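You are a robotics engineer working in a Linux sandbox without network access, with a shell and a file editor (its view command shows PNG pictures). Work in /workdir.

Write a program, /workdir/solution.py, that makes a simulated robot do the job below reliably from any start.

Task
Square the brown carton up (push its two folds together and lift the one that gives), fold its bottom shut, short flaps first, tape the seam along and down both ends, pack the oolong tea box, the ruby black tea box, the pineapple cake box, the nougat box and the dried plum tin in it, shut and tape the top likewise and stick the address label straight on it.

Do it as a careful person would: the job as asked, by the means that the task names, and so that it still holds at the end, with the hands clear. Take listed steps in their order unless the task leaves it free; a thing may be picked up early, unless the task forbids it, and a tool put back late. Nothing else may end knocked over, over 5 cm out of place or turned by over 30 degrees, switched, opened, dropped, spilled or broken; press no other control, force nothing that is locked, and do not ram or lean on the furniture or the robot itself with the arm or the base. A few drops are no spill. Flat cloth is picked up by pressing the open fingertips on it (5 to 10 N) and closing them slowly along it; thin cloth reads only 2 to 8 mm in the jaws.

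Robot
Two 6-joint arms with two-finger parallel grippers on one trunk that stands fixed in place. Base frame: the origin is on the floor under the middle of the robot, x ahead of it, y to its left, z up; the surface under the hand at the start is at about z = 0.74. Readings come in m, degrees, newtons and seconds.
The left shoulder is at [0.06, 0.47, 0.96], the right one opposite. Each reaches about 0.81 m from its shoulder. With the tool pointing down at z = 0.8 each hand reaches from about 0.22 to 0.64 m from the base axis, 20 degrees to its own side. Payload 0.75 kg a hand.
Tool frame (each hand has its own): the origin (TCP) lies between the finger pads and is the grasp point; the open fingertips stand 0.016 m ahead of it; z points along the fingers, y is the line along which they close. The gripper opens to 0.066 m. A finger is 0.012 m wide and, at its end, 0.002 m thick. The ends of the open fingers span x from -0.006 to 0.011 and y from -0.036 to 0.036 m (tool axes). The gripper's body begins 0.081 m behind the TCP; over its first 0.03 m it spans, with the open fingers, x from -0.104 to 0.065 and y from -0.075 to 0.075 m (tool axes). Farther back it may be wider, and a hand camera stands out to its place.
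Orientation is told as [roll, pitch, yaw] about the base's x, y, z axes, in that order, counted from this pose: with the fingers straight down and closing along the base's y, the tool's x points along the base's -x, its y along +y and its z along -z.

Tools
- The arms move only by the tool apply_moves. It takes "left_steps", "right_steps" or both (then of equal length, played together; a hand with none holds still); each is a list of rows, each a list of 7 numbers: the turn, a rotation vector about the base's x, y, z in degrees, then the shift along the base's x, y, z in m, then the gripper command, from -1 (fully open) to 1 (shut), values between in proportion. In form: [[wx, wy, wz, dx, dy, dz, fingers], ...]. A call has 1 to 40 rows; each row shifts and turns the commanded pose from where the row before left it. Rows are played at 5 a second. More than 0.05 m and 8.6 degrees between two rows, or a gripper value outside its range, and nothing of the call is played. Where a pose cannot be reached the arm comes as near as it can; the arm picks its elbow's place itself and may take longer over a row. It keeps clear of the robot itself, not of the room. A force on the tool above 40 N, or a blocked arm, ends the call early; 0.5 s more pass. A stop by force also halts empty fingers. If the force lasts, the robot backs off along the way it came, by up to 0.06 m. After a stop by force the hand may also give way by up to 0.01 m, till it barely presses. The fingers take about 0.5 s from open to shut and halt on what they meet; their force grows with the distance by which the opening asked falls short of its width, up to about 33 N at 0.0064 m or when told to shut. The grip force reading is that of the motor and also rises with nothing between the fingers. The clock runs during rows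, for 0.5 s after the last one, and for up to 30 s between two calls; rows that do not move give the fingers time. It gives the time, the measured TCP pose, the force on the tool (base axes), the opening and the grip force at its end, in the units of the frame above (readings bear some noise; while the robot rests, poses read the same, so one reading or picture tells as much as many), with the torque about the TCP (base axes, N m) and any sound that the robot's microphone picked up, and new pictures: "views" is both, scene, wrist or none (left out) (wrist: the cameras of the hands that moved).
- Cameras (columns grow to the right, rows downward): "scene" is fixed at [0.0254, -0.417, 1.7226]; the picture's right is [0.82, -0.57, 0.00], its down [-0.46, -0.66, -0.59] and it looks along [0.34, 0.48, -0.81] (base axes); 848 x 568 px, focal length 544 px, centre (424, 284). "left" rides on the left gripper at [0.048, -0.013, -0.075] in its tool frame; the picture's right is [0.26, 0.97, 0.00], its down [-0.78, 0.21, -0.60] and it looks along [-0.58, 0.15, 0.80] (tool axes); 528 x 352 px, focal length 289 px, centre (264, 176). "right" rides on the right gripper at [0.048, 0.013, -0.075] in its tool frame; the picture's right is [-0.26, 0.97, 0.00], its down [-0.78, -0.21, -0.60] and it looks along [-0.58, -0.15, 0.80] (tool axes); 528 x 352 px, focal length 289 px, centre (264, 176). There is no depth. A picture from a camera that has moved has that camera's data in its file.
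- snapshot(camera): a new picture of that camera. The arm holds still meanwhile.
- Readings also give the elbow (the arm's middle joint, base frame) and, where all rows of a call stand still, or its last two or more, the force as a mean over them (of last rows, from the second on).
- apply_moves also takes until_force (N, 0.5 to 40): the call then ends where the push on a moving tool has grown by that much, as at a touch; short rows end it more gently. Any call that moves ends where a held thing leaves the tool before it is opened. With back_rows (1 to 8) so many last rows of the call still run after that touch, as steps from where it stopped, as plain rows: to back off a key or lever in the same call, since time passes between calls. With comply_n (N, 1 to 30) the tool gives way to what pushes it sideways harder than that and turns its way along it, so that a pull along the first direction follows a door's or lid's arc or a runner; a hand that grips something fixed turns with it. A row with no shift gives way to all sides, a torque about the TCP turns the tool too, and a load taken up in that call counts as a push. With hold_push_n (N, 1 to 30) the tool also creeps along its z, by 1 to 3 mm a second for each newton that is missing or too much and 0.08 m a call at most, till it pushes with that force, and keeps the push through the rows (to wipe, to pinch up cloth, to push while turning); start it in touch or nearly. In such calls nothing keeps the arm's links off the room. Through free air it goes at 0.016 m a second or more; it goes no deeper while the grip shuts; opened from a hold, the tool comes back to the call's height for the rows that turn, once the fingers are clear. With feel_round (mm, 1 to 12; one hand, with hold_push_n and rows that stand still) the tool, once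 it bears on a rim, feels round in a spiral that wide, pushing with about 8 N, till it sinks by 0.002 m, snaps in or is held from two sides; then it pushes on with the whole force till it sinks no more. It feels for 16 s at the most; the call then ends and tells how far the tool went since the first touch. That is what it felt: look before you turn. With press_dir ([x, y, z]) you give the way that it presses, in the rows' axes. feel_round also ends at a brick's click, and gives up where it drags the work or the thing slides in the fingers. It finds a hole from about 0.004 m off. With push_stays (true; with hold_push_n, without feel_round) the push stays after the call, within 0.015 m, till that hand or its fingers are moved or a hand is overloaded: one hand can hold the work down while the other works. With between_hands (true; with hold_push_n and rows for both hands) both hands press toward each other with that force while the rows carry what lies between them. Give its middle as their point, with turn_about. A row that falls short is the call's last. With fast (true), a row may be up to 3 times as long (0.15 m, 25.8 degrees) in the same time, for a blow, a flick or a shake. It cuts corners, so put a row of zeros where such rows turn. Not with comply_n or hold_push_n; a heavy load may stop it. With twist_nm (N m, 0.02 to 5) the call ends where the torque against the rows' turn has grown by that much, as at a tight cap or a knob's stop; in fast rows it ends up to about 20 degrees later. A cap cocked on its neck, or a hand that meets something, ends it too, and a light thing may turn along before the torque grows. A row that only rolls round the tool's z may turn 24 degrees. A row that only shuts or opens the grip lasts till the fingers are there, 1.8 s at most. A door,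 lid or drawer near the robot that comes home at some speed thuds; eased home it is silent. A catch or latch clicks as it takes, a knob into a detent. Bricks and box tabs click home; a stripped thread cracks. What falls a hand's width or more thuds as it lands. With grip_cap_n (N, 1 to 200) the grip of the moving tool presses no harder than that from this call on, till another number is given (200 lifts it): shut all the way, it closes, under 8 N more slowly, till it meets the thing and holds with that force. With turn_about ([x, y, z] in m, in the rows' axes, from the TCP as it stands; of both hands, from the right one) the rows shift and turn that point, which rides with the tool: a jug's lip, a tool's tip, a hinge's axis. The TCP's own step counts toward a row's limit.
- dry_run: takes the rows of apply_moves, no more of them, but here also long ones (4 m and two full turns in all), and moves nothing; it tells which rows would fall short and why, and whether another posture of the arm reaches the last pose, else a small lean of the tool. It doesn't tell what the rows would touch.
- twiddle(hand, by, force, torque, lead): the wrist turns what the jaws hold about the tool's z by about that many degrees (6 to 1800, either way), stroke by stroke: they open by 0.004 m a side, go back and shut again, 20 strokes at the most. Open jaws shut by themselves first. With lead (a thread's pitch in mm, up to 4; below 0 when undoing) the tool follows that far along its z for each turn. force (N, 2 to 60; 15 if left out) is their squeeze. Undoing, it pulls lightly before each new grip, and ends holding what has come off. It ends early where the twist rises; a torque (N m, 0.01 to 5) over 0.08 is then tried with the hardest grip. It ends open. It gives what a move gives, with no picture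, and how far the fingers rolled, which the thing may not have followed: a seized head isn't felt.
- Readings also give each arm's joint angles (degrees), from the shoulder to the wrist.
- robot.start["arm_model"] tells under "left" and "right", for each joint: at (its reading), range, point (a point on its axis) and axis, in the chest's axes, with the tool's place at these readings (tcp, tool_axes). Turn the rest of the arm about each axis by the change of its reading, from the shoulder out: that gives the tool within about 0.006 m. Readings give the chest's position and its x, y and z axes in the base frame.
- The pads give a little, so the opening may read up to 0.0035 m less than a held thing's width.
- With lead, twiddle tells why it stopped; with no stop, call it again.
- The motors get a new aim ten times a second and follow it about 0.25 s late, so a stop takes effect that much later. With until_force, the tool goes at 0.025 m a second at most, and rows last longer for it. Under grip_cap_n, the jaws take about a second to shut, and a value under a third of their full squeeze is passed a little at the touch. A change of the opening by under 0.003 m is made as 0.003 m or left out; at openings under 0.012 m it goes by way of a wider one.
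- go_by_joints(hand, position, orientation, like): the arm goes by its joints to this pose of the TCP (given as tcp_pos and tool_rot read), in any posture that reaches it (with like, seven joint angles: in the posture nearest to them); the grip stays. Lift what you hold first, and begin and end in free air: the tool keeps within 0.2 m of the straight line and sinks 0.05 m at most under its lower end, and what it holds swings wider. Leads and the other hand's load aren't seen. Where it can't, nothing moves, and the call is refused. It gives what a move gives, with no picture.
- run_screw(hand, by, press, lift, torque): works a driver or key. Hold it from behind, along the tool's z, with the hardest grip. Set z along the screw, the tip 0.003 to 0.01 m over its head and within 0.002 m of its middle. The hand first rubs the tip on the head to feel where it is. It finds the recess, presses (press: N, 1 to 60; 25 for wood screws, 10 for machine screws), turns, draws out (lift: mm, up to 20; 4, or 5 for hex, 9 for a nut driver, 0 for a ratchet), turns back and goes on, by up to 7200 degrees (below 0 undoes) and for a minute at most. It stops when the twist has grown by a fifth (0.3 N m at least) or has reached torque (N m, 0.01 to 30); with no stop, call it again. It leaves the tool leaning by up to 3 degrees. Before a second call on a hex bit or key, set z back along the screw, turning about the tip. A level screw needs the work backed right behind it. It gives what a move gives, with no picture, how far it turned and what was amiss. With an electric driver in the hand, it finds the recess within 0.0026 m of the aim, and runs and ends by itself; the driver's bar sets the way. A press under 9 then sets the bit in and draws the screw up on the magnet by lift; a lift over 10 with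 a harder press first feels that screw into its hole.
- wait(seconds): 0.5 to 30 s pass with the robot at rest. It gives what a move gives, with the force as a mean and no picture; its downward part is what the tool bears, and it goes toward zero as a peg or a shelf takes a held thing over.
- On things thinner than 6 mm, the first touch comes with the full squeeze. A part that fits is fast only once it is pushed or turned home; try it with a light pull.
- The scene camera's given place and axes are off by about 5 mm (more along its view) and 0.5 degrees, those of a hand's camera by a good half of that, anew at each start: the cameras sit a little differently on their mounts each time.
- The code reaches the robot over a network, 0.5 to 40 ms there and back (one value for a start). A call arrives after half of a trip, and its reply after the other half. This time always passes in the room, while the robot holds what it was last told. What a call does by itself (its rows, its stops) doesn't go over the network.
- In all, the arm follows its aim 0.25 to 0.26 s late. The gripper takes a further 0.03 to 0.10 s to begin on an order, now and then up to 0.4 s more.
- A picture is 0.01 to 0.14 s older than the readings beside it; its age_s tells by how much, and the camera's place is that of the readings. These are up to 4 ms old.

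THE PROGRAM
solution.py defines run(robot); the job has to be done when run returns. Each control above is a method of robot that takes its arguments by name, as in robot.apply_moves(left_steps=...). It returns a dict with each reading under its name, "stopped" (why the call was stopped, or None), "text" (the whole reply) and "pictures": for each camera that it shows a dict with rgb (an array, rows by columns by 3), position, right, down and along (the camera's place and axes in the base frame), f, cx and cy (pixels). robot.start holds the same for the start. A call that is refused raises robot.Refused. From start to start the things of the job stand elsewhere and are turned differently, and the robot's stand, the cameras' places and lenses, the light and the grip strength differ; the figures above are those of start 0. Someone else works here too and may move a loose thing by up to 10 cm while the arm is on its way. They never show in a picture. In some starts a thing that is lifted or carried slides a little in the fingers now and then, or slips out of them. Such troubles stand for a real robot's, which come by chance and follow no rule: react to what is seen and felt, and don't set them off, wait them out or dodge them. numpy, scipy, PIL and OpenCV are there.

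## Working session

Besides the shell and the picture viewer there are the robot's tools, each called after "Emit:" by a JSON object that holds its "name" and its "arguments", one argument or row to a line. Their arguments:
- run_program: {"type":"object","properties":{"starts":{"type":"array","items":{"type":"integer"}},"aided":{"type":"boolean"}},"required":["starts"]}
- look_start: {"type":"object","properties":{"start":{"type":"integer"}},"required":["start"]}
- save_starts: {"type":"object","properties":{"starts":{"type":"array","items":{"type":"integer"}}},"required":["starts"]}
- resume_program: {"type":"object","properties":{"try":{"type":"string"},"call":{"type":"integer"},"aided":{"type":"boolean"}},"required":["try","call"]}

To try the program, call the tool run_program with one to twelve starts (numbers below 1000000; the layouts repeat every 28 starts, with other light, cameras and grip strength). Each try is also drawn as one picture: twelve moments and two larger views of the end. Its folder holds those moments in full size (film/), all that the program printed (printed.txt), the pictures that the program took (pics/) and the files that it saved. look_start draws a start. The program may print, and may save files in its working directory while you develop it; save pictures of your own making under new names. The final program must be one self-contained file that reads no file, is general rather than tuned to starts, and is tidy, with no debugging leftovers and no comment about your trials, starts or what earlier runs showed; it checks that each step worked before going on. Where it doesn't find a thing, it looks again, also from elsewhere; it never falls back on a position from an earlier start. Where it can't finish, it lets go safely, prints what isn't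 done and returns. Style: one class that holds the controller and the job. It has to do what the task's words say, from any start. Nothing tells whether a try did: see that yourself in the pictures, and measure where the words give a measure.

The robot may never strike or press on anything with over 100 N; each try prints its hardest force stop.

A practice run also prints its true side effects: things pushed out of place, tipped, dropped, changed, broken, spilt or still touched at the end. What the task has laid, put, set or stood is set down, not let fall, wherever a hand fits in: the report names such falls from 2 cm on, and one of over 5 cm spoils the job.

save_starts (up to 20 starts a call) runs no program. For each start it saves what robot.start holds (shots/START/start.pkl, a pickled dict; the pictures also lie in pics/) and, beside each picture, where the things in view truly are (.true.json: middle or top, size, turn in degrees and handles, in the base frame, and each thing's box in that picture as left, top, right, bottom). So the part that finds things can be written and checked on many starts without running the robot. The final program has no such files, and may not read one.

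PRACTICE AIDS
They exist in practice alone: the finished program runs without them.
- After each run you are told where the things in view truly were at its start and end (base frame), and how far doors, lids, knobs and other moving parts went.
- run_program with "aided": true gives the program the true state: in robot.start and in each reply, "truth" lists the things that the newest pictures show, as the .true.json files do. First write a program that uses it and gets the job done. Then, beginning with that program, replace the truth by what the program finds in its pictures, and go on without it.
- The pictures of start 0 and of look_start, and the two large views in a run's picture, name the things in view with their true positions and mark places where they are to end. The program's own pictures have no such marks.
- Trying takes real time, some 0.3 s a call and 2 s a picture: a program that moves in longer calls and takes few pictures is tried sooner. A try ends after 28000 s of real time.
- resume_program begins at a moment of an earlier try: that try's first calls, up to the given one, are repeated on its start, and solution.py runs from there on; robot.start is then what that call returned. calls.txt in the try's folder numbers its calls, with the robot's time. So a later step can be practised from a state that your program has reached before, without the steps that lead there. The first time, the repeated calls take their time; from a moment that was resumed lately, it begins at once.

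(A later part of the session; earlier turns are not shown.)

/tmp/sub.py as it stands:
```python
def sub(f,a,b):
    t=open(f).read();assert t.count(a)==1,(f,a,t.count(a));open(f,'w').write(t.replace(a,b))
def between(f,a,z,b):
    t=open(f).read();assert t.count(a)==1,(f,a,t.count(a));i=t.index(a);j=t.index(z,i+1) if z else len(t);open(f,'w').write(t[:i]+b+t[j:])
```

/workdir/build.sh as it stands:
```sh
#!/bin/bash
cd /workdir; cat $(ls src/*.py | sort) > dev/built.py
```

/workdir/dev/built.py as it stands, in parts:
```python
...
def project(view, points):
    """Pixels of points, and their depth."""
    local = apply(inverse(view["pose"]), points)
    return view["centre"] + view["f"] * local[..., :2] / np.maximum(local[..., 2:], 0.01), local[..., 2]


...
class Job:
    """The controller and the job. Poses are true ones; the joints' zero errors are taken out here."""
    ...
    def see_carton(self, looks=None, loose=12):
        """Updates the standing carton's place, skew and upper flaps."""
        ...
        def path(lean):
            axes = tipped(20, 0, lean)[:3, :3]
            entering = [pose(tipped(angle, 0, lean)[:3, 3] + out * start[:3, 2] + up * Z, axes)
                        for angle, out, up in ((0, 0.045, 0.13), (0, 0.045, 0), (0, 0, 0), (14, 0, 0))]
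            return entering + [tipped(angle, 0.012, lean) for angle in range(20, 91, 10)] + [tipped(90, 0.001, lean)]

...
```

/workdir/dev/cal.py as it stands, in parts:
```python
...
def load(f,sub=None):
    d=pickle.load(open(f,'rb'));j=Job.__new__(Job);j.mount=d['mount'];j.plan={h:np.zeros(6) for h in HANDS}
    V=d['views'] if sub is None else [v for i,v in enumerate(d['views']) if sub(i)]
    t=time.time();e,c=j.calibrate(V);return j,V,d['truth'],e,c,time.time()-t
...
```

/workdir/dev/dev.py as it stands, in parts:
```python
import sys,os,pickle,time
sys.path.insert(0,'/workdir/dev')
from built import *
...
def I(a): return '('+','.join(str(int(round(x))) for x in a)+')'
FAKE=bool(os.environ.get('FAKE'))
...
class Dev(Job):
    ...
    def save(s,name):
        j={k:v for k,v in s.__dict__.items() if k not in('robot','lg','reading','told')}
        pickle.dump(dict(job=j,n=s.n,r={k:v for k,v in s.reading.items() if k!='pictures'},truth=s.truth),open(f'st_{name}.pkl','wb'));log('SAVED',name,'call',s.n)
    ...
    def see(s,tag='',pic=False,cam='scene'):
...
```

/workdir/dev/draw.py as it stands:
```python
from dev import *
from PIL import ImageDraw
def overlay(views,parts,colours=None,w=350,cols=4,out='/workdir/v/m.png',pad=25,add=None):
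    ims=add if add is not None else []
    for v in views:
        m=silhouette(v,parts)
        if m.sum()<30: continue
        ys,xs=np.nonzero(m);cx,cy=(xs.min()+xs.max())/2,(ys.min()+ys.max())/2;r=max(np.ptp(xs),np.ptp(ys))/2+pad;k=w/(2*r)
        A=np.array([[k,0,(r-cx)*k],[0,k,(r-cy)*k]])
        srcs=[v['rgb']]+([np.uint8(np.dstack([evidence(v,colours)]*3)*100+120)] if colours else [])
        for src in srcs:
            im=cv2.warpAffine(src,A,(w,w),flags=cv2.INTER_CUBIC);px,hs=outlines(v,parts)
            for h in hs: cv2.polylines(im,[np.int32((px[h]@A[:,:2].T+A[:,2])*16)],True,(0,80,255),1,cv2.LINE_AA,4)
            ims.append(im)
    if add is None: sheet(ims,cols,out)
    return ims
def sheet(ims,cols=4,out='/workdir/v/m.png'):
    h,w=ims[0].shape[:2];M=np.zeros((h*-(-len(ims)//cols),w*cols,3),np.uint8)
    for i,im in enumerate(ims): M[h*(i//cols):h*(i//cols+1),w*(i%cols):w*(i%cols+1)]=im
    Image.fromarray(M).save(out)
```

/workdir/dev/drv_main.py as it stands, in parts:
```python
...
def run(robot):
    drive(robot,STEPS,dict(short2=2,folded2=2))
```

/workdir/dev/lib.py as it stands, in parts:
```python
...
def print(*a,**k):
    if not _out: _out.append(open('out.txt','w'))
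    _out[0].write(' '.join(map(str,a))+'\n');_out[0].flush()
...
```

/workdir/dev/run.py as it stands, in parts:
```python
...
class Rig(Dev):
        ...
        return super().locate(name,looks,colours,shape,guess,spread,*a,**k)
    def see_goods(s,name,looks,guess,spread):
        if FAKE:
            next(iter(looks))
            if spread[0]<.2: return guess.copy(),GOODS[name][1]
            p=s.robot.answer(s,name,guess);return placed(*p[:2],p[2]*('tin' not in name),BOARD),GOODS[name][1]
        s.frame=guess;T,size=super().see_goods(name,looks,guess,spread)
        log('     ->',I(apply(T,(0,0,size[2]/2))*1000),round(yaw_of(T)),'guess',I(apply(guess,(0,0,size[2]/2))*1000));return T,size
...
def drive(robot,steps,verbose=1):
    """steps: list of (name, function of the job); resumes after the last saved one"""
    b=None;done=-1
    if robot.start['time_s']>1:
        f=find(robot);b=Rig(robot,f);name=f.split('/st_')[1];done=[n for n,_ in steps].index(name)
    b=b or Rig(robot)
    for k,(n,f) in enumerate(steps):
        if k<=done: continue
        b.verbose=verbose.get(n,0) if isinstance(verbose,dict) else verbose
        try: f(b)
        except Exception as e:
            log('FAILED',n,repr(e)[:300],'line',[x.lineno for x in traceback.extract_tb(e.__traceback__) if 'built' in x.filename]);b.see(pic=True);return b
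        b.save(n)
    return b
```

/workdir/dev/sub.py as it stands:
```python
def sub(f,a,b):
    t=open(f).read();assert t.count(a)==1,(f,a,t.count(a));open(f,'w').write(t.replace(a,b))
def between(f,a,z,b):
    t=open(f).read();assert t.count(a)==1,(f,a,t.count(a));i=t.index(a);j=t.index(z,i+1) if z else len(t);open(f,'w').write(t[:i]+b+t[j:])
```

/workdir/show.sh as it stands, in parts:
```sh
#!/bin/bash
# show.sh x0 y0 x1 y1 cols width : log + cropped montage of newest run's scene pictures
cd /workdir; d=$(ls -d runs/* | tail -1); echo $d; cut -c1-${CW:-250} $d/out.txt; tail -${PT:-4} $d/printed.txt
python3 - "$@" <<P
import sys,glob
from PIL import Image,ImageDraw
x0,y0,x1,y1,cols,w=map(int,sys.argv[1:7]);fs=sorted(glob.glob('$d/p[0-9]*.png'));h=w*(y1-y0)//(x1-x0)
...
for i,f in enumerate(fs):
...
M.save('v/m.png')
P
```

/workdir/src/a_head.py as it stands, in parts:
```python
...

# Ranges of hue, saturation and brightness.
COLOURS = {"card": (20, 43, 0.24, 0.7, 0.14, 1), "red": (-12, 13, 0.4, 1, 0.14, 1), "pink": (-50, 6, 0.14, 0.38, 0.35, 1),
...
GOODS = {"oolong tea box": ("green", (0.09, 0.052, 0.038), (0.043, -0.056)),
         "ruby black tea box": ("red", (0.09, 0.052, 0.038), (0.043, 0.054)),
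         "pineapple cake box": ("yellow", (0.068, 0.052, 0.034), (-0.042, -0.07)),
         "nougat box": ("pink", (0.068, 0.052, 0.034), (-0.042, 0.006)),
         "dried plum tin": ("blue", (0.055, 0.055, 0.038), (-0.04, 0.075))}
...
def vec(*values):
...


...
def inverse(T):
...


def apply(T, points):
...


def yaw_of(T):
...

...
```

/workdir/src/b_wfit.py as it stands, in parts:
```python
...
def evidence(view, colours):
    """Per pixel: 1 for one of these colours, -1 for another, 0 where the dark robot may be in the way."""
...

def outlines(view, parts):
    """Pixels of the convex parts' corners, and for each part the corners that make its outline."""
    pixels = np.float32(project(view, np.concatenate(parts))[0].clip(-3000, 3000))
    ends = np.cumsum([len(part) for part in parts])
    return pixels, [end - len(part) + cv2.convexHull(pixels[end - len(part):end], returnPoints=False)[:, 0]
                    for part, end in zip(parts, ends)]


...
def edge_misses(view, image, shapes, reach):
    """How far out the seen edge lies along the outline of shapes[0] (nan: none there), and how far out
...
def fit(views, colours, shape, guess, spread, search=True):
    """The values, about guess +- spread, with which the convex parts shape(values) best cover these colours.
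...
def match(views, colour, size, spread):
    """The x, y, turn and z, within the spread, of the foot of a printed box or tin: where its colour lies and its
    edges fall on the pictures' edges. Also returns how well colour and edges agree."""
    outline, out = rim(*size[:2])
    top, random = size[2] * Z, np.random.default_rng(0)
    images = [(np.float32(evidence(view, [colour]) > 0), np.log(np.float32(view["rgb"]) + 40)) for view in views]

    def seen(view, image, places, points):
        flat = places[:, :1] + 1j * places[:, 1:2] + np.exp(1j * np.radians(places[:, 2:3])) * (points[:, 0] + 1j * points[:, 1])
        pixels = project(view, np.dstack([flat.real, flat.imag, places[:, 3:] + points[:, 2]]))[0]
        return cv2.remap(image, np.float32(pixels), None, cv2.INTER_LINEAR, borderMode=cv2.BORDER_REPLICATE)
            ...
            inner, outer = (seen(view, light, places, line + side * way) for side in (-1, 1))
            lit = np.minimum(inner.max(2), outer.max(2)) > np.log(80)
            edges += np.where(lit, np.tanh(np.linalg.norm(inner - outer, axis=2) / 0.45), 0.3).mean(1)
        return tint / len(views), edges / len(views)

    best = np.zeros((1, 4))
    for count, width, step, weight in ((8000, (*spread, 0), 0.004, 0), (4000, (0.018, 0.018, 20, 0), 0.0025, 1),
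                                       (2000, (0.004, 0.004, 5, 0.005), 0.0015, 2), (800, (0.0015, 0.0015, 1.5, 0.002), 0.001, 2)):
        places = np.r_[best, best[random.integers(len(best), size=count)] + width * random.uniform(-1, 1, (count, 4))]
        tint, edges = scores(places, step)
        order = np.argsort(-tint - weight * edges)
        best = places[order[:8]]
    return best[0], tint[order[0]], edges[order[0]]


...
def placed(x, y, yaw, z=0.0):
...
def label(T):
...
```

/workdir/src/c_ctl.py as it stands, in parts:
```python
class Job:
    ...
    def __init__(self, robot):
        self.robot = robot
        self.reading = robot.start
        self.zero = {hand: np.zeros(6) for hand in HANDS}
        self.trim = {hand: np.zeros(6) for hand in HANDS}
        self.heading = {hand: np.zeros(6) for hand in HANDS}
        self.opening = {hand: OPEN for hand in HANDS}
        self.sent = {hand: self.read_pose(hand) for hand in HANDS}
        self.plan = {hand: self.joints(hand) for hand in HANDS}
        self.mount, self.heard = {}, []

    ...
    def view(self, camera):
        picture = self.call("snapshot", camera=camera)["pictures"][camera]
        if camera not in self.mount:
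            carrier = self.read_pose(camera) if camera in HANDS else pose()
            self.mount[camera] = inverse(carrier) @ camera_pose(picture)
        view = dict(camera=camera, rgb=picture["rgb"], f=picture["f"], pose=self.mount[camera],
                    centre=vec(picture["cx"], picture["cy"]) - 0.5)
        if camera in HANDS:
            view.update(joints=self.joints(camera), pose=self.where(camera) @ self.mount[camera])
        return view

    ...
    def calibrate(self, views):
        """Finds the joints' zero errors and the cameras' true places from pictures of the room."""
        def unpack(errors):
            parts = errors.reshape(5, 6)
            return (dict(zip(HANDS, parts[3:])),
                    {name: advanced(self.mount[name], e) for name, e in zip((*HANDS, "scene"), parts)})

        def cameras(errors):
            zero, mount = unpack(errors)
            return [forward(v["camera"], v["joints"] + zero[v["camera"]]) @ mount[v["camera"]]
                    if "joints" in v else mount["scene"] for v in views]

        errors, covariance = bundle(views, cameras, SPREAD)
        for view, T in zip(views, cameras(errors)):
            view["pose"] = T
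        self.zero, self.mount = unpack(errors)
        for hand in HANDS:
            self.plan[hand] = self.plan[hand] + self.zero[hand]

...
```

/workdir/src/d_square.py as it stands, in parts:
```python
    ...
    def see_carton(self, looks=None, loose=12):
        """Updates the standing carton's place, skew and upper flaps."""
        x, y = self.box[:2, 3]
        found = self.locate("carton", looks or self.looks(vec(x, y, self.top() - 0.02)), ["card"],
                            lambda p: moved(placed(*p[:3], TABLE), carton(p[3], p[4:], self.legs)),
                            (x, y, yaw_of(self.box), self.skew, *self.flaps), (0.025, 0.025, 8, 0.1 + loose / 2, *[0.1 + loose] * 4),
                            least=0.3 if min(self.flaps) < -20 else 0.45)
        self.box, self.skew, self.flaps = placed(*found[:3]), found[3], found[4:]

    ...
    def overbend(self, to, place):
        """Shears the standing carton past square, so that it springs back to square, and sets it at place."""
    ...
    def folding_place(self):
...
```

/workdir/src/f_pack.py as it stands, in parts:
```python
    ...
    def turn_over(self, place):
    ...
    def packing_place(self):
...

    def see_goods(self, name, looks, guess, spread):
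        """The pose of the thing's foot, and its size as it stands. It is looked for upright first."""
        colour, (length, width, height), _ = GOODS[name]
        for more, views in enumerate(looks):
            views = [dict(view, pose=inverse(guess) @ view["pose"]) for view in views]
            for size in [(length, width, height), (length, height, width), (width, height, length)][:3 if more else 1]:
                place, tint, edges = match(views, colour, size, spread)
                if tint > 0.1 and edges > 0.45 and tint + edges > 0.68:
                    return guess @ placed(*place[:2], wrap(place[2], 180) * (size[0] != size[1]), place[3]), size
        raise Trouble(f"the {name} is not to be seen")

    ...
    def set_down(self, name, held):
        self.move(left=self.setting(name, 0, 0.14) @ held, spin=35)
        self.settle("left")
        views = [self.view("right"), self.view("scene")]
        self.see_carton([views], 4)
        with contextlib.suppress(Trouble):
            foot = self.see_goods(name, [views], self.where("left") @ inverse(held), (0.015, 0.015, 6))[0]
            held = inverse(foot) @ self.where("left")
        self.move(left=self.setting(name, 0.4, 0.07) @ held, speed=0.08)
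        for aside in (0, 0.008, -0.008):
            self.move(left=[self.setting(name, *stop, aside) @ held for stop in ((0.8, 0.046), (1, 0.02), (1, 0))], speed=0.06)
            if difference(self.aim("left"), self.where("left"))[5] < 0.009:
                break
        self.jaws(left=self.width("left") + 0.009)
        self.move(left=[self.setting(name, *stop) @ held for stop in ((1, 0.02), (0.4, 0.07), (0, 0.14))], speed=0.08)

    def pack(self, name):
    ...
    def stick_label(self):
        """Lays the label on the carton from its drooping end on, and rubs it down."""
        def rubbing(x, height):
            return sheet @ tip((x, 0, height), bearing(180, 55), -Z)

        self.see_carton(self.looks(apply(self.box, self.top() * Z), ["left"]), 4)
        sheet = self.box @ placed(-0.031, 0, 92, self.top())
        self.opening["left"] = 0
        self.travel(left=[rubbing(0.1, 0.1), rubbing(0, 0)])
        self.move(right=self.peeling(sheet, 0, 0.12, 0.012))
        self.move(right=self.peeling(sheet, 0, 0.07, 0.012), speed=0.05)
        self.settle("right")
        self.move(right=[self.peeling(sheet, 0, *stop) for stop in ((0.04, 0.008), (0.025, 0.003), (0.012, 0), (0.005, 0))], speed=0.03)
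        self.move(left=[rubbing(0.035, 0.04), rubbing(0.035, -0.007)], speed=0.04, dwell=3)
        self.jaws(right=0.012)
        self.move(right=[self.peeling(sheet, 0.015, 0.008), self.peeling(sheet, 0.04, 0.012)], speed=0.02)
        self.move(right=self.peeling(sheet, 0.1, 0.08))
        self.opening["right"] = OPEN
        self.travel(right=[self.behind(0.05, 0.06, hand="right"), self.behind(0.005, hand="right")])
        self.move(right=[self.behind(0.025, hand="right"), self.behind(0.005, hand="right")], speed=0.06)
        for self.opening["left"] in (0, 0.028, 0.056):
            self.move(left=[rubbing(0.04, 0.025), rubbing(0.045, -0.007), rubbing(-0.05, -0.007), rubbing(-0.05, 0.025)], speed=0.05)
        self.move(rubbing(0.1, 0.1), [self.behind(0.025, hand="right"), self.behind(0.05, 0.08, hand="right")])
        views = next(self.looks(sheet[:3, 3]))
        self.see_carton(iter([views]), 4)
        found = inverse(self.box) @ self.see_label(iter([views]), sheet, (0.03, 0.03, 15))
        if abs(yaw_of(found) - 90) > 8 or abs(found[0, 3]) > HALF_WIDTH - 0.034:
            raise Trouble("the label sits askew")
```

```bash
cd /workdir && python3 - <<'E'
import sys;sys.path.insert(0,'dev')
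from sub import *
sub('src/a_head.py','# Ranges of hue,','# The colour of the table, by which each camera is balanced.\nTABLE_COLOUR = np.array([163, 190, 167])\n# Ranges of hue,')
sub('src/b_wfit.py','def outlines(view, parts):','''def balance(views):
    """The gains that take the cast and the exposure out of a camera's pictures."""
    table = np.concatenate([view["rgb"][evidence(view, ["table"]) > 0] for view in views])
    return TABLE_COLOUR / np.median(table, 0) if len(table) > 5000 else np.ones(3)


def balanced(rgb, gains):
    return np.uint8(np.clip(rgb * gains, 0, 255 * min(gains.min(), 1)))


def outlines(view, parts):''')
sub('src/b_wfit.py','''        places = np.r_[best, best[random.integers(len(best), size=count)] + width * random.uniform(-1, 1, (count, 4))]
''','''        steps = width * random.uniform(-1, 1, (count, 4)) * (1, 1, 1, len(views) > 1)
        places = np.r_[best, best[random.integers(len(best), size=count)] + steps]
''')
sub('src/b_wfit.py','edges fall on the pictures\' edges. Also returns how well colour and edges agree."""','edges fall on the pictures\' edges. One view tells no z. Also returns how well colour and edges agree."""')
sub('src/c_ctl.py','self.mount, self.heard = {}, []','self.mount, self.gains, self.heard = {}, {}, []')
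sub('src/c_ctl.py','''        view = dict(camera=camera, rgb=picture["rgb"], f=picture["f"], pose=self.mount[camera],
                    centre=vec(picture["cx"], picture["cy"]) - 0.5)''','''        view = dict(camera=camera, rgb=balanced(picture["rgb"], self.gains.get(camera, np.ones(3))), f=picture["f"],
                    pose=self.mount[camera], centre=vec(picture["cx"], picture["cy"]) - 0.5)''')
sub('src/c_ctl.py','''        for view, T in zip(views, cameras(errors)):
            view["pose"] = T
''','''        self.gains = {camera: balance([view for view in views if view["camera"] == camera]) for camera in self.mount}
        for view, T in zip(views, cameras(errors)):
            view.update(pose=T, rgb=balanced(view["rgb"], self.gains[view["camera"]]))
''')
sub('src/f_pack.py','''        views = [self.view("right"), self.view("scene")]
        self.see_carton([views], 4)
        with contextlib.suppress(Trouble):
            foot = self.see_goods(name, [views], self''','''        view = self.view("right")
        self.see_carton([[view, self.view("scene")]], 4)
        with contextlib.suppress(Trouble):
            foot = self.see_goods(name, [[view]], self''')
E
./build.sh; cat > /tmp/t4.py <<'E'
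import sys,pickle,glob;sys.path.insert(0,'/workdir/dev')
from dev import *
L=lambda n:pickle.load(open(f'/workdir/runs/089_start0/fit{n:03d}.pkl','rb'))
V=sum((L(n)['views'] for n in (1,5,9,21,22,25,27,32)),[])
G={c:balance([v for v in V if v['camera']==c]) for c in('left','right','scene')};print(G);pickle.dump(G,open('/workdir/dev/gains0.pkl','wb'))
B=lambda vs:[dict(v,rgb=balanced(v['rgb'],G[v['camera']])) for v in vs]
for n,name in zip((4,8,12,16,20),GOODS):
    f=L(n);c,size,_=GOODS[name];p,t,e=match(B(f['views'][:1]),c,size,(.015,.015,6));T=f['frame']@placed(*p);tr=f['truth'][name]['centre']
    print(name,I(p*(1000,1000,1,1000)),round(t,2),round(e,2),I(apply(T,(0,0,size[2]/2))*1000),'guess',I(apply(f['frame'],(0,0,size[2]/2))*1000),'truth',I(vec(*tr)*1000))
f=L(32)
for vs in (f['views'][:2],f['views'][:1],f['views'][1:2],f['views'][2:4],f['views']):
    print(fit(B(vs),['white'],lambda p:label(placed(*p,.815)),f['guess'],f['spread']))
    print('  match',match([dict(v,pose=inverse(placed(*f['guess'],.815))@v['pose']) for v in B(vs)],'white',(.114,.076,0),(.08,.08,25)),f['guess'])
for n in(3,7,21,22,23,24,25,26,27):
    f=L(n)
    print(n,f['colours'],[np.round([np.isfinite(m:=np.concatenate([edge_misses(v,evidence(v,f['colours']),[f['parts']]*2,3)[0] for v in vs])).mean(),(np.abs(m)<1.5).mean()],2) for vs in (f['views'],B(f['views']))])
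E
python3 /tmp/t4.py
```

```text
{'left': array([0.8359, 0.819 , 0.7952]), 'right': array([0.7951, 0.795 , 0.7877]), 'scene': array([0.8859, 0.9453, 0.9709])}
oolong tea box (-4,3,-2,0) 0.32 0.53 (353,2,914) guess (350,-2,913) truth (347,4,915)
ruby black tea box (-3,0,0,0) 0.04 0.61 (352,82,913) guess (352,86,913) truth (350,86,911)
pineapple cake box (-6,1,3,0) 0.64 0.6 (358,3,904) guess (357,-3,904) truth (355,5,906)
nougat box (-4,0,-1,0) 0.47 0.67 (366,44,905) guess (365,40,905) truth (363,45,907)
dried plum tin (-1,-1,0,0) 0.48 0.53 (365,86,904) guess (365,86,904) truth (361,86,908)
(array([ 0.4163, -0.39  , -1.3509]), np.float64(0.6329113924050633), array([0.0004, 0.0004, 0.6197]))
  match (array([-0.0339, -0.0059, -1.6897,  0.0044]), np.float64(0.817726343870163), np.float64(0.8373240828514099)) (np.float64(0.45), np.float64(-0.385), np.float64(0.0))
(array([ 0.4161, -0.3904, -1.7935]), np.float64(0.5816326530612245), array([0.0004, 0.0004, 0.6382]))
  match (array([-0.0329, -0.0046, -1.8149,  0.    ]), np.float64(0.9236816167831421), np.float64(0.7974299192428589)) (np.float64(0.45), np.float64(-0.385), np.float64(0.0))
(array([ 0.4175, -0.3894, -1.1688]), np.float64(0.6956521739130435), array([0.0011, 0.0008, 1.1863]))
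  match (array([-0.0317, -0.0051, -1.7929,  0.    ]), np.float64(0.7874163389205933), np.float64(0.8642151355743408)) (np.float64(0.45), np.float64(-0.385), np.float64(0.0))
(array([ 0.4168, -0.3896, -1.9687]), np.float64(0.7176470588235294), array([0.0003, 0.0003, 0.4683]))
  match (array([-0.033 , -0.0043, -1.7319,  0.002 ]), np.float64(0.6908970326185226), np.float64(0.7581438720226288)) (np.float64(0.45), np.float64(-0.385), np.float64(0.0))
(array([ 0.4167, -0.3899, -1.9068]), np.float64(0.76431718061674), array([0.0002, 0.0003, 0.3591]))
  match (array([-0.0331, -0.0052, -2.3911,  0.0013]), np.float64(0.7853041837612788), np.float64(0.7965282201766968)) (np.float64(0.45), np.float64(-0.385), np.float64(0.0))
3 ['card'] [array([0.53, 0.46]), array([0.55, 0.43])]
7 ['card'] [array([0.56, 0.46]), array([0.6 , 0.46])]
21 ['card'] [array([0.97, 0.81]), array([0.99, 0.82])]
22 ['red', 'amber'] [array([0.88, 0.69]), array([0.88, 0.71])]
23 ['red', 'amber'] [array([0.74, 0.43]), array([0.64, 0.42])]
24 ['red', 'amber'] [array([0.55, 0.32]), array([0.58, 0.34])]
25 ['card'] [array([0.91, 0.74]), array([0.9 , 0.74])]
26 ['red', 'amber'] [array([0.64, 0.47]), array([0.65, 0.45])]
27 ['card'] [array([0.97, 0.68]), array([0.96, 0.69])]
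```

```bash
cd /workdir && python3 - <<'E'
import sys;sys.path.insert(0,'dev')
from sub import *
sub('src/f_pack.py','def see_goods(self, name, looks, guess, spread):','def see_goods(self, name, looks, guess, spread, least=0.1):')
sub('src/f_pack.py','if tint > 0.1 and edges > 0.45 and tint + edges > 0.68:','if tint > least and edges > 0.45 and tint + edges > 0.58 + least:')
sub('src/f_pack.py','(0.015, 0.015, 6))[0]','(0.015, 0.015, 6), 0)[0]')
sub('dev/run.py','def see_goods(s,name,looks,guess,spread):','def see_goods(s,name,looks,guess,spread,*a):')
sub('dev/run.py','super().see_goods(name,looks,guess,spread)','super().see_goods(name,looks,guess,spread,*a)')
sub('dev/run.py',"    b=b or Rig(robot)\n","    b=b or Rig(robot)\n    if done>=0 and not b.gains: b.gains=pickle.load(open('/workdir/dev/gains0.pkl','rb'))\n")
E
./build.sh; python3 dev/sim.py 0
```

```text
0 (0.47, 0.155, 0) 796s 319 calls {} [] 5 swings ['swing l quarter_turn', 'swing r quarter_turn', 'swing l looks', 'swing r looks', 'swing r stick_label']
```

Emit:
{"name": "resume_program", "arguments": {
  "try": "089_start0",
  "call": 532,
  "aided": true
}}

```text
start 0: the program ran to its end; ended at 873 s after 53 calls; force stops 0; side effects: none; picture: runs/090_start0/film.png
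truly, at the start (base frame, m): brown carton middle [0.47, 0.155, 0.742], turned -90.0 degrees; oolong tea box middle [0.555, 0.452, 0.766], turned -92.0 degrees; brown carton inside top [0.425, 0.155, 0.818], turned -90.0 degrees; ruby black tea box middle [0.551, 0.358, 0.766], turned -92.0 degrees; pineapple cake box middle [0.442, 0.456, 0.764], turned -92.0 degrees; nougat box middle [0.438, 0.362, 0.764], turned -92.0 degrees; dried plum tin middle [0.343, 0.413, 0.766], turned -92.0 degrees; address label middle [0.419, -0.387, 0.815], turned -91.0 degrees; label feeder middle [0.445, -0.388, 0.777], turned -91.0 degrees; white parts board middle [0.455, 0.409, 0.743], turned -92.0 degrees; brown carton left bottom flap middle [0.385, 0.19, 0.748], turned to 0.0 degrees (shut 90.0, open 0.0); brown carton front bottom flap middle [0.381, 0.155, 0.742], turned to 0.0 degrees (shut 90.0, open 0.0); brown carton left wall middle [0.47, 0.19, 0.748], turned to 2.0 degrees (shut 90.0, open 0.0); red tape gun middle [0.492, -0.218, 0.769], turned 3.0 degrees; brown carton left top flap middle [0.555, 0.19, 0.748], turned to 0.0 degrees (shut 90.0, open 0.0); brown carton front top flap middle [0.559, 0.155, 0.742], turned to 0.0 degrees (shut 90.0, open 0.0)
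truly, at the end (base frame, m): brown carton middle [0.458, 0.048, 0.792], turned -86.0 degrees; address label middle [0.348, 0.046, 0.845], turned 5.0 degrees; brown carton right top flap middle [0.387, -0.03, 0.839], turned to 90.0 degrees (shut 90.0, open 0.0); brown carton left top flap middle [0.374, 0.117, 0.839], turned to 90.0 degrees (shut 90.0, open 0.0); brown carton back top flap middle [0.342, 0.042, 0.843], turned to 90.3 degrees (shut 90.0, open 0.0); brown carton right wall middle [0.39, -0.068, 0.792], turned to 91.0 degrees (shut 90.0, open 0.0); brown carton front top flap middle [0.42, 0.045, 0.843], turned to 89.8 degrees (shut 90.0, open 0.0); brown carton left wall middle [0.372, 0.155, 0.792], turned to 91.0 degrees (shut 90.0, open 0.0); brown carton back wall middle [0.304, 0.039, 0.792], turned to 89.0 degrees (shut 90.0, open 0.0); red tape gun middle [0.489, -0.22, 0.769], turned 4.0 degrees; label feeder middle [0.445, -0.388, 0.777], turned -91.0 degrees
truly, parts that move: brown carton left bottom flap turns from 90 (shut) to 0 (open) degrees: 0 at the start, 0 to 89.9 on the way, 89.7 at the end; brown carton front bottom flap turns from 90 (shut) to 0 (open) degrees: 0 at the start, 0 to 90.2 on the way, 90 at the end; brown carton left wall turns from 90 (shut) to 0 (open) degrees: 2 at the start, 2 to 91.1 on the way, 91 at the end; brown carton left top flap turns from 90 (shut) to 0 (open) degrees: 0 at the start, -52.4 to 133.8 on the way, 90 at the end; brown carton front top flap turns from 90 (shut) to 0 (open) degrees: 0 at the start, -50.8 to 89.9 on the way, 89.8 at the end; brown carton right top flap turns from 90 (shut) to 0 (open) degrees: -51.8 at the start, -51.8 to 133.9 on the way, 90 at the end; brown carton back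 top flap turns from 90 (shut) to 0 (open) degrees: -55.5 at the start, -55.5 to 90.3 on the way, 90.3 at the end; brown carton right wall turns from 90 (shut) to 0 (open) degrees: 91.1 at the start, 91 to 91.1 on the way, 91 at the end
```

```bash
cd /workdir && CW=200 ./show.sh 330 220 570 420 4 360
```

```text
runs/090_start0
   fit1 white n2 (416,-390,-1) q0.59 sd(0,0,1)
       carton(450,46,792,-88,90) Kbf=90 Ktf=90 fbf=90 ftf=90 lbf=90 ltf=90 rbf=90 rtf=90 
[538] 803s take_label r:(335,-331,834) e(3,8,3) r(1,-1,0) F(-1,-2,3) w30 
   fit2 white n2 (412,-391,-2) q0.52 sd(1,1,1)
[544] 806s take_label r:(357,-364,819) e(0,0,1) r(0,0,0) F(2,2,2) w30 
[547] 810s take_label r:(357,-367,878) e(0,-3,0) r(0,0,0) F(2,4,-3) w0 
       label(412,-388,849,-94,32) 
[549] 811s take_label r:(357,-367,949) e(0,-3,1) r(0,0,0) F(0,0,-3) w0 
       label(413,-388,921,-94,29) 
SAVED label call 550
   fit3 card n2 (375,42,1,86,89,86,95,91) q0.72 sd(0,1,0,1,3,4,4,3)
       label(412,-387,921,-94,32) 
[556] 821s stick_label r:(321,-8,969) e(-1,-4,1) r(0,0,0) F(-2,-4,0) w0 
       label(335,49,941,1,30) 
[558] 823s stick_label r:(322,-6,917) e(0,-2,-1) r(0,0,0) F(0,2,1) w0 
       label(335,51,888,1,33) 
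[561] 827s stick_label r:(324,-13,859) e(1,2,6) r(1,0,0) F(-3,-4,5) w0 
       label(341,50,853,2,9) 
[563] 832s stick_label l:(345,80,864) e(3,-4,12) r(-1,-1,0) F(-3,6,17) w0 
       label(342,50,853,2,6) 
[566] 837s stick_label r:(301,-46,873) e(1,0,0) r(0,0,0) F(2,3,-4) w12 
       label(341,50,850,2,0) 
[568] 839s stick_label r:(267,-94,958) e(1,-2,-1) r(0,0,0) F(1,4,-3) w12 
  swing right (28,17,115,76,49,-118)
[571] 848s stick_label r:(378,-87,807) e(0,1,1) r(0,0,0) F(-2,-1,2) w66 
[573] 853s stick_label l:(345,-1,882) e(-2,0,-3) r(0,0,0) F(0,1,-4) w0 
       label(347,45,845,3,0) carton(456,43,792,-88,90) 
[575] 859s stick_label l:(346,-3,882) e(-1,-2,-2) r(0,0,-1) F(0,1,-3) w28 
[577] 866s stick_label l:(346,-1,880) e(0,0,-4) r(0,0,0) F(-1,2,-4) w56 
       label(348,46,845,5,0) carton(458,48,792,-85,90) 
[579] 869s stick_label 
   fit4 card n3 (383,41,4,85,89,87,94,91) q0.72 sd(0,1,0,0,2,4,3,2)
   fit5 white n3 (350,44,94) q0.93 sd(0,1,1)
SAVED stuck call 585
```

View /workdir/runs/090_start0/film.png

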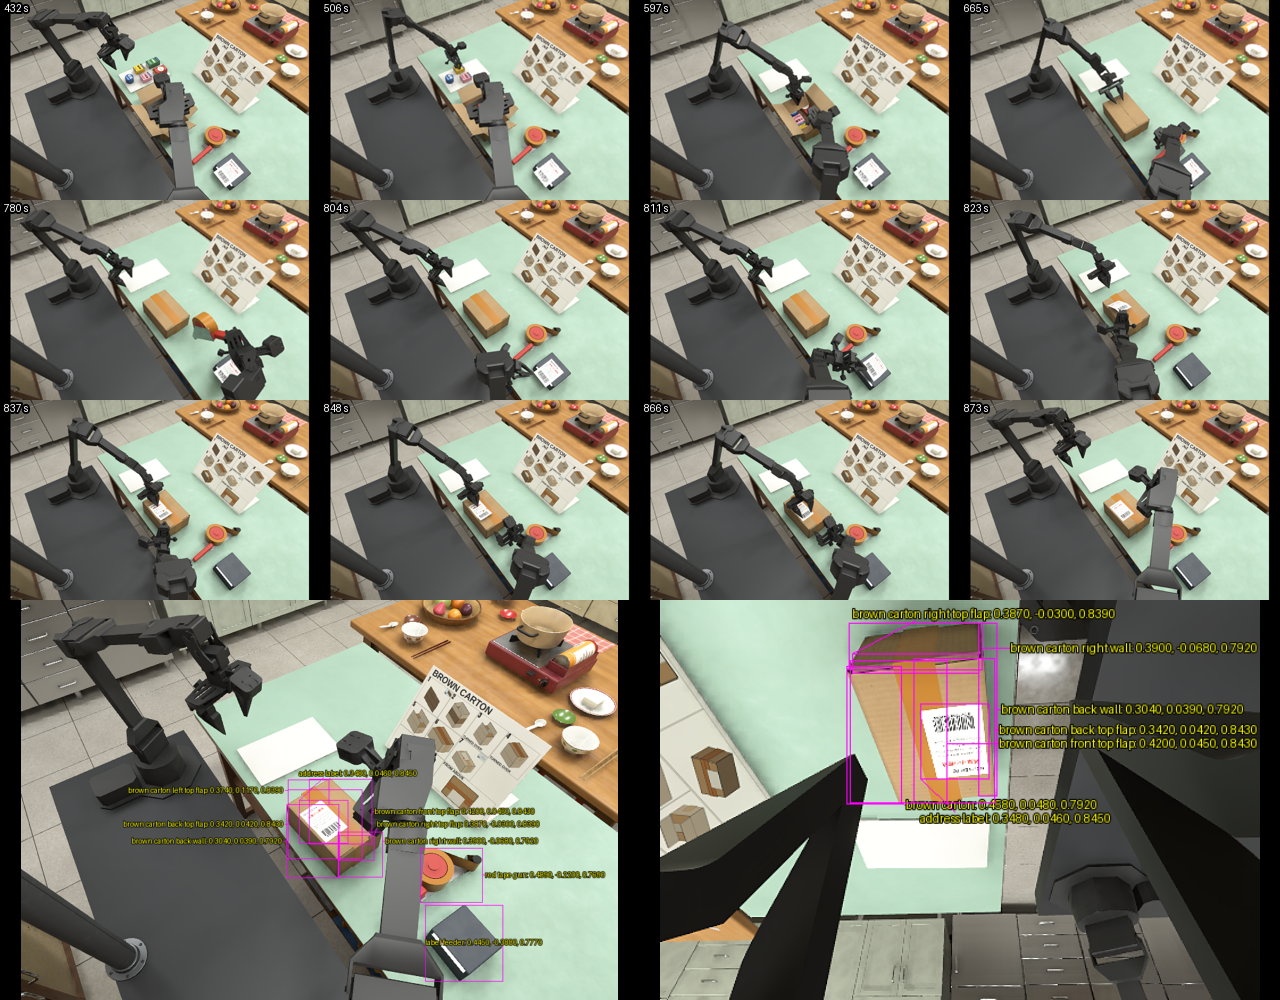

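```bash
cd /workdir && python3 - <<'E'
import pickle,numpy as np
from PIL import Image
f=pickle.load(open('runs/090_start0/fit005.pkl','rb'))
import sys;sys.path.insert(0,'dev')
from draw import *
ims=[]
for v in f['views']:
    c=project(v,vec(.38,.04,.82))[0];r=150 if v['camera']!='scene' else 80;k=520/(2*r)
    ims.append(cv2.warpAffine(v['rgb'],np.array([[k,0,(r-c[0])*k],[0,k,(r-c[1])*k]]),(520,520),flags=cv2.INTER_CUBIC))
sheet(ims,3,'v/a.png')
E
```

```text
(no output)
```

View /workdir/v/a.png

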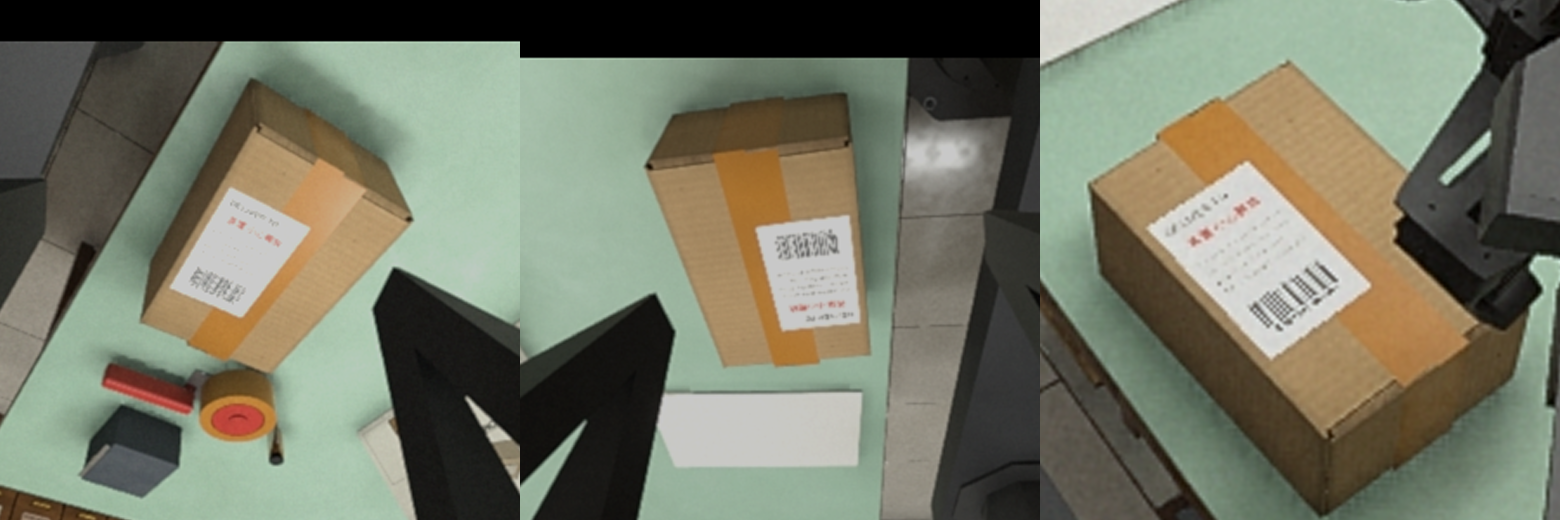

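```bash
cd /workdir && python3 - <<'E'
import sys;sys.path.insert(0,'dev')
from sub import *
sub('src/d_square.py','(x, y, yaw_of(self.box), self.skew, *self.flaps), (0.025, 0.025, 8, 0.1 + loose / 2, *[0.1 + loose] * 4),','(x, y, yaw_of(self.box), 90, *self.flaps), (0.025, 0.025, 8, loose / 2 if self.legs else 1, *[loose] * 4),')
sub('src/f_pack.py','placed(-0.031, 0, 92','placed(-0.026, 0, 92')
sub('dev/run.py',"        b.save(n)\n","        if b.truth and not FAKE: b.see()\n        b.save(n)\n")
E
cat > dev/drv_main.py <<'E'
import sys; sys.path.insert(0,'/workdir/dev')
from run import *
STEPS=[('ready',Job.get_ready),('opened',Job.open_out),('stood',Job.stand_up),('square',lambda b:b.overbend(143,b.folding_place())),
      ('short',Job.fold_short_flaps),('folded',Job.fold_long_flaps),('taped',Job.tape),
      ('turned',lambda b:b.turn_over(b.packing_place())),('spread',Job.spread_flaps),
      *[(n.split()[0],lambda b,n=n:b.pack(n)) for n in GOODS],
      ('short2',Job.fold_short_flaps),('folded2',Job.fold_long_flaps),('taped2',Job.tape),('label',Job.take_label),('stuck',Job.stick_label)]
def run(robot):
    drive(robot,STEPS,dict(opened=1))
E
cp dev/drv_main.py solution.py; ./build.sh; python3 dev/sim.py 0 3
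```

```text
0 (0.47, 0.155, 0) 796s 319 calls {} [] 5 swings ['swing l quarter_turn', 'swing r quarter_turn', 'swing l looks', 'swing r looks', 'swing r stick_label']
3 (0.52, 0.155, 0) 800s 321 calls {'see_lying_carton:801r': (3, '(39,36,34,6,102,-49)')} [] 7 swings ['swing l stand_up', 'swing l looks', 'swing l quarter_turn', 'swing r quarter_turn', 'swing l looks', 'swing r looks', 'swing r stick_label']
```

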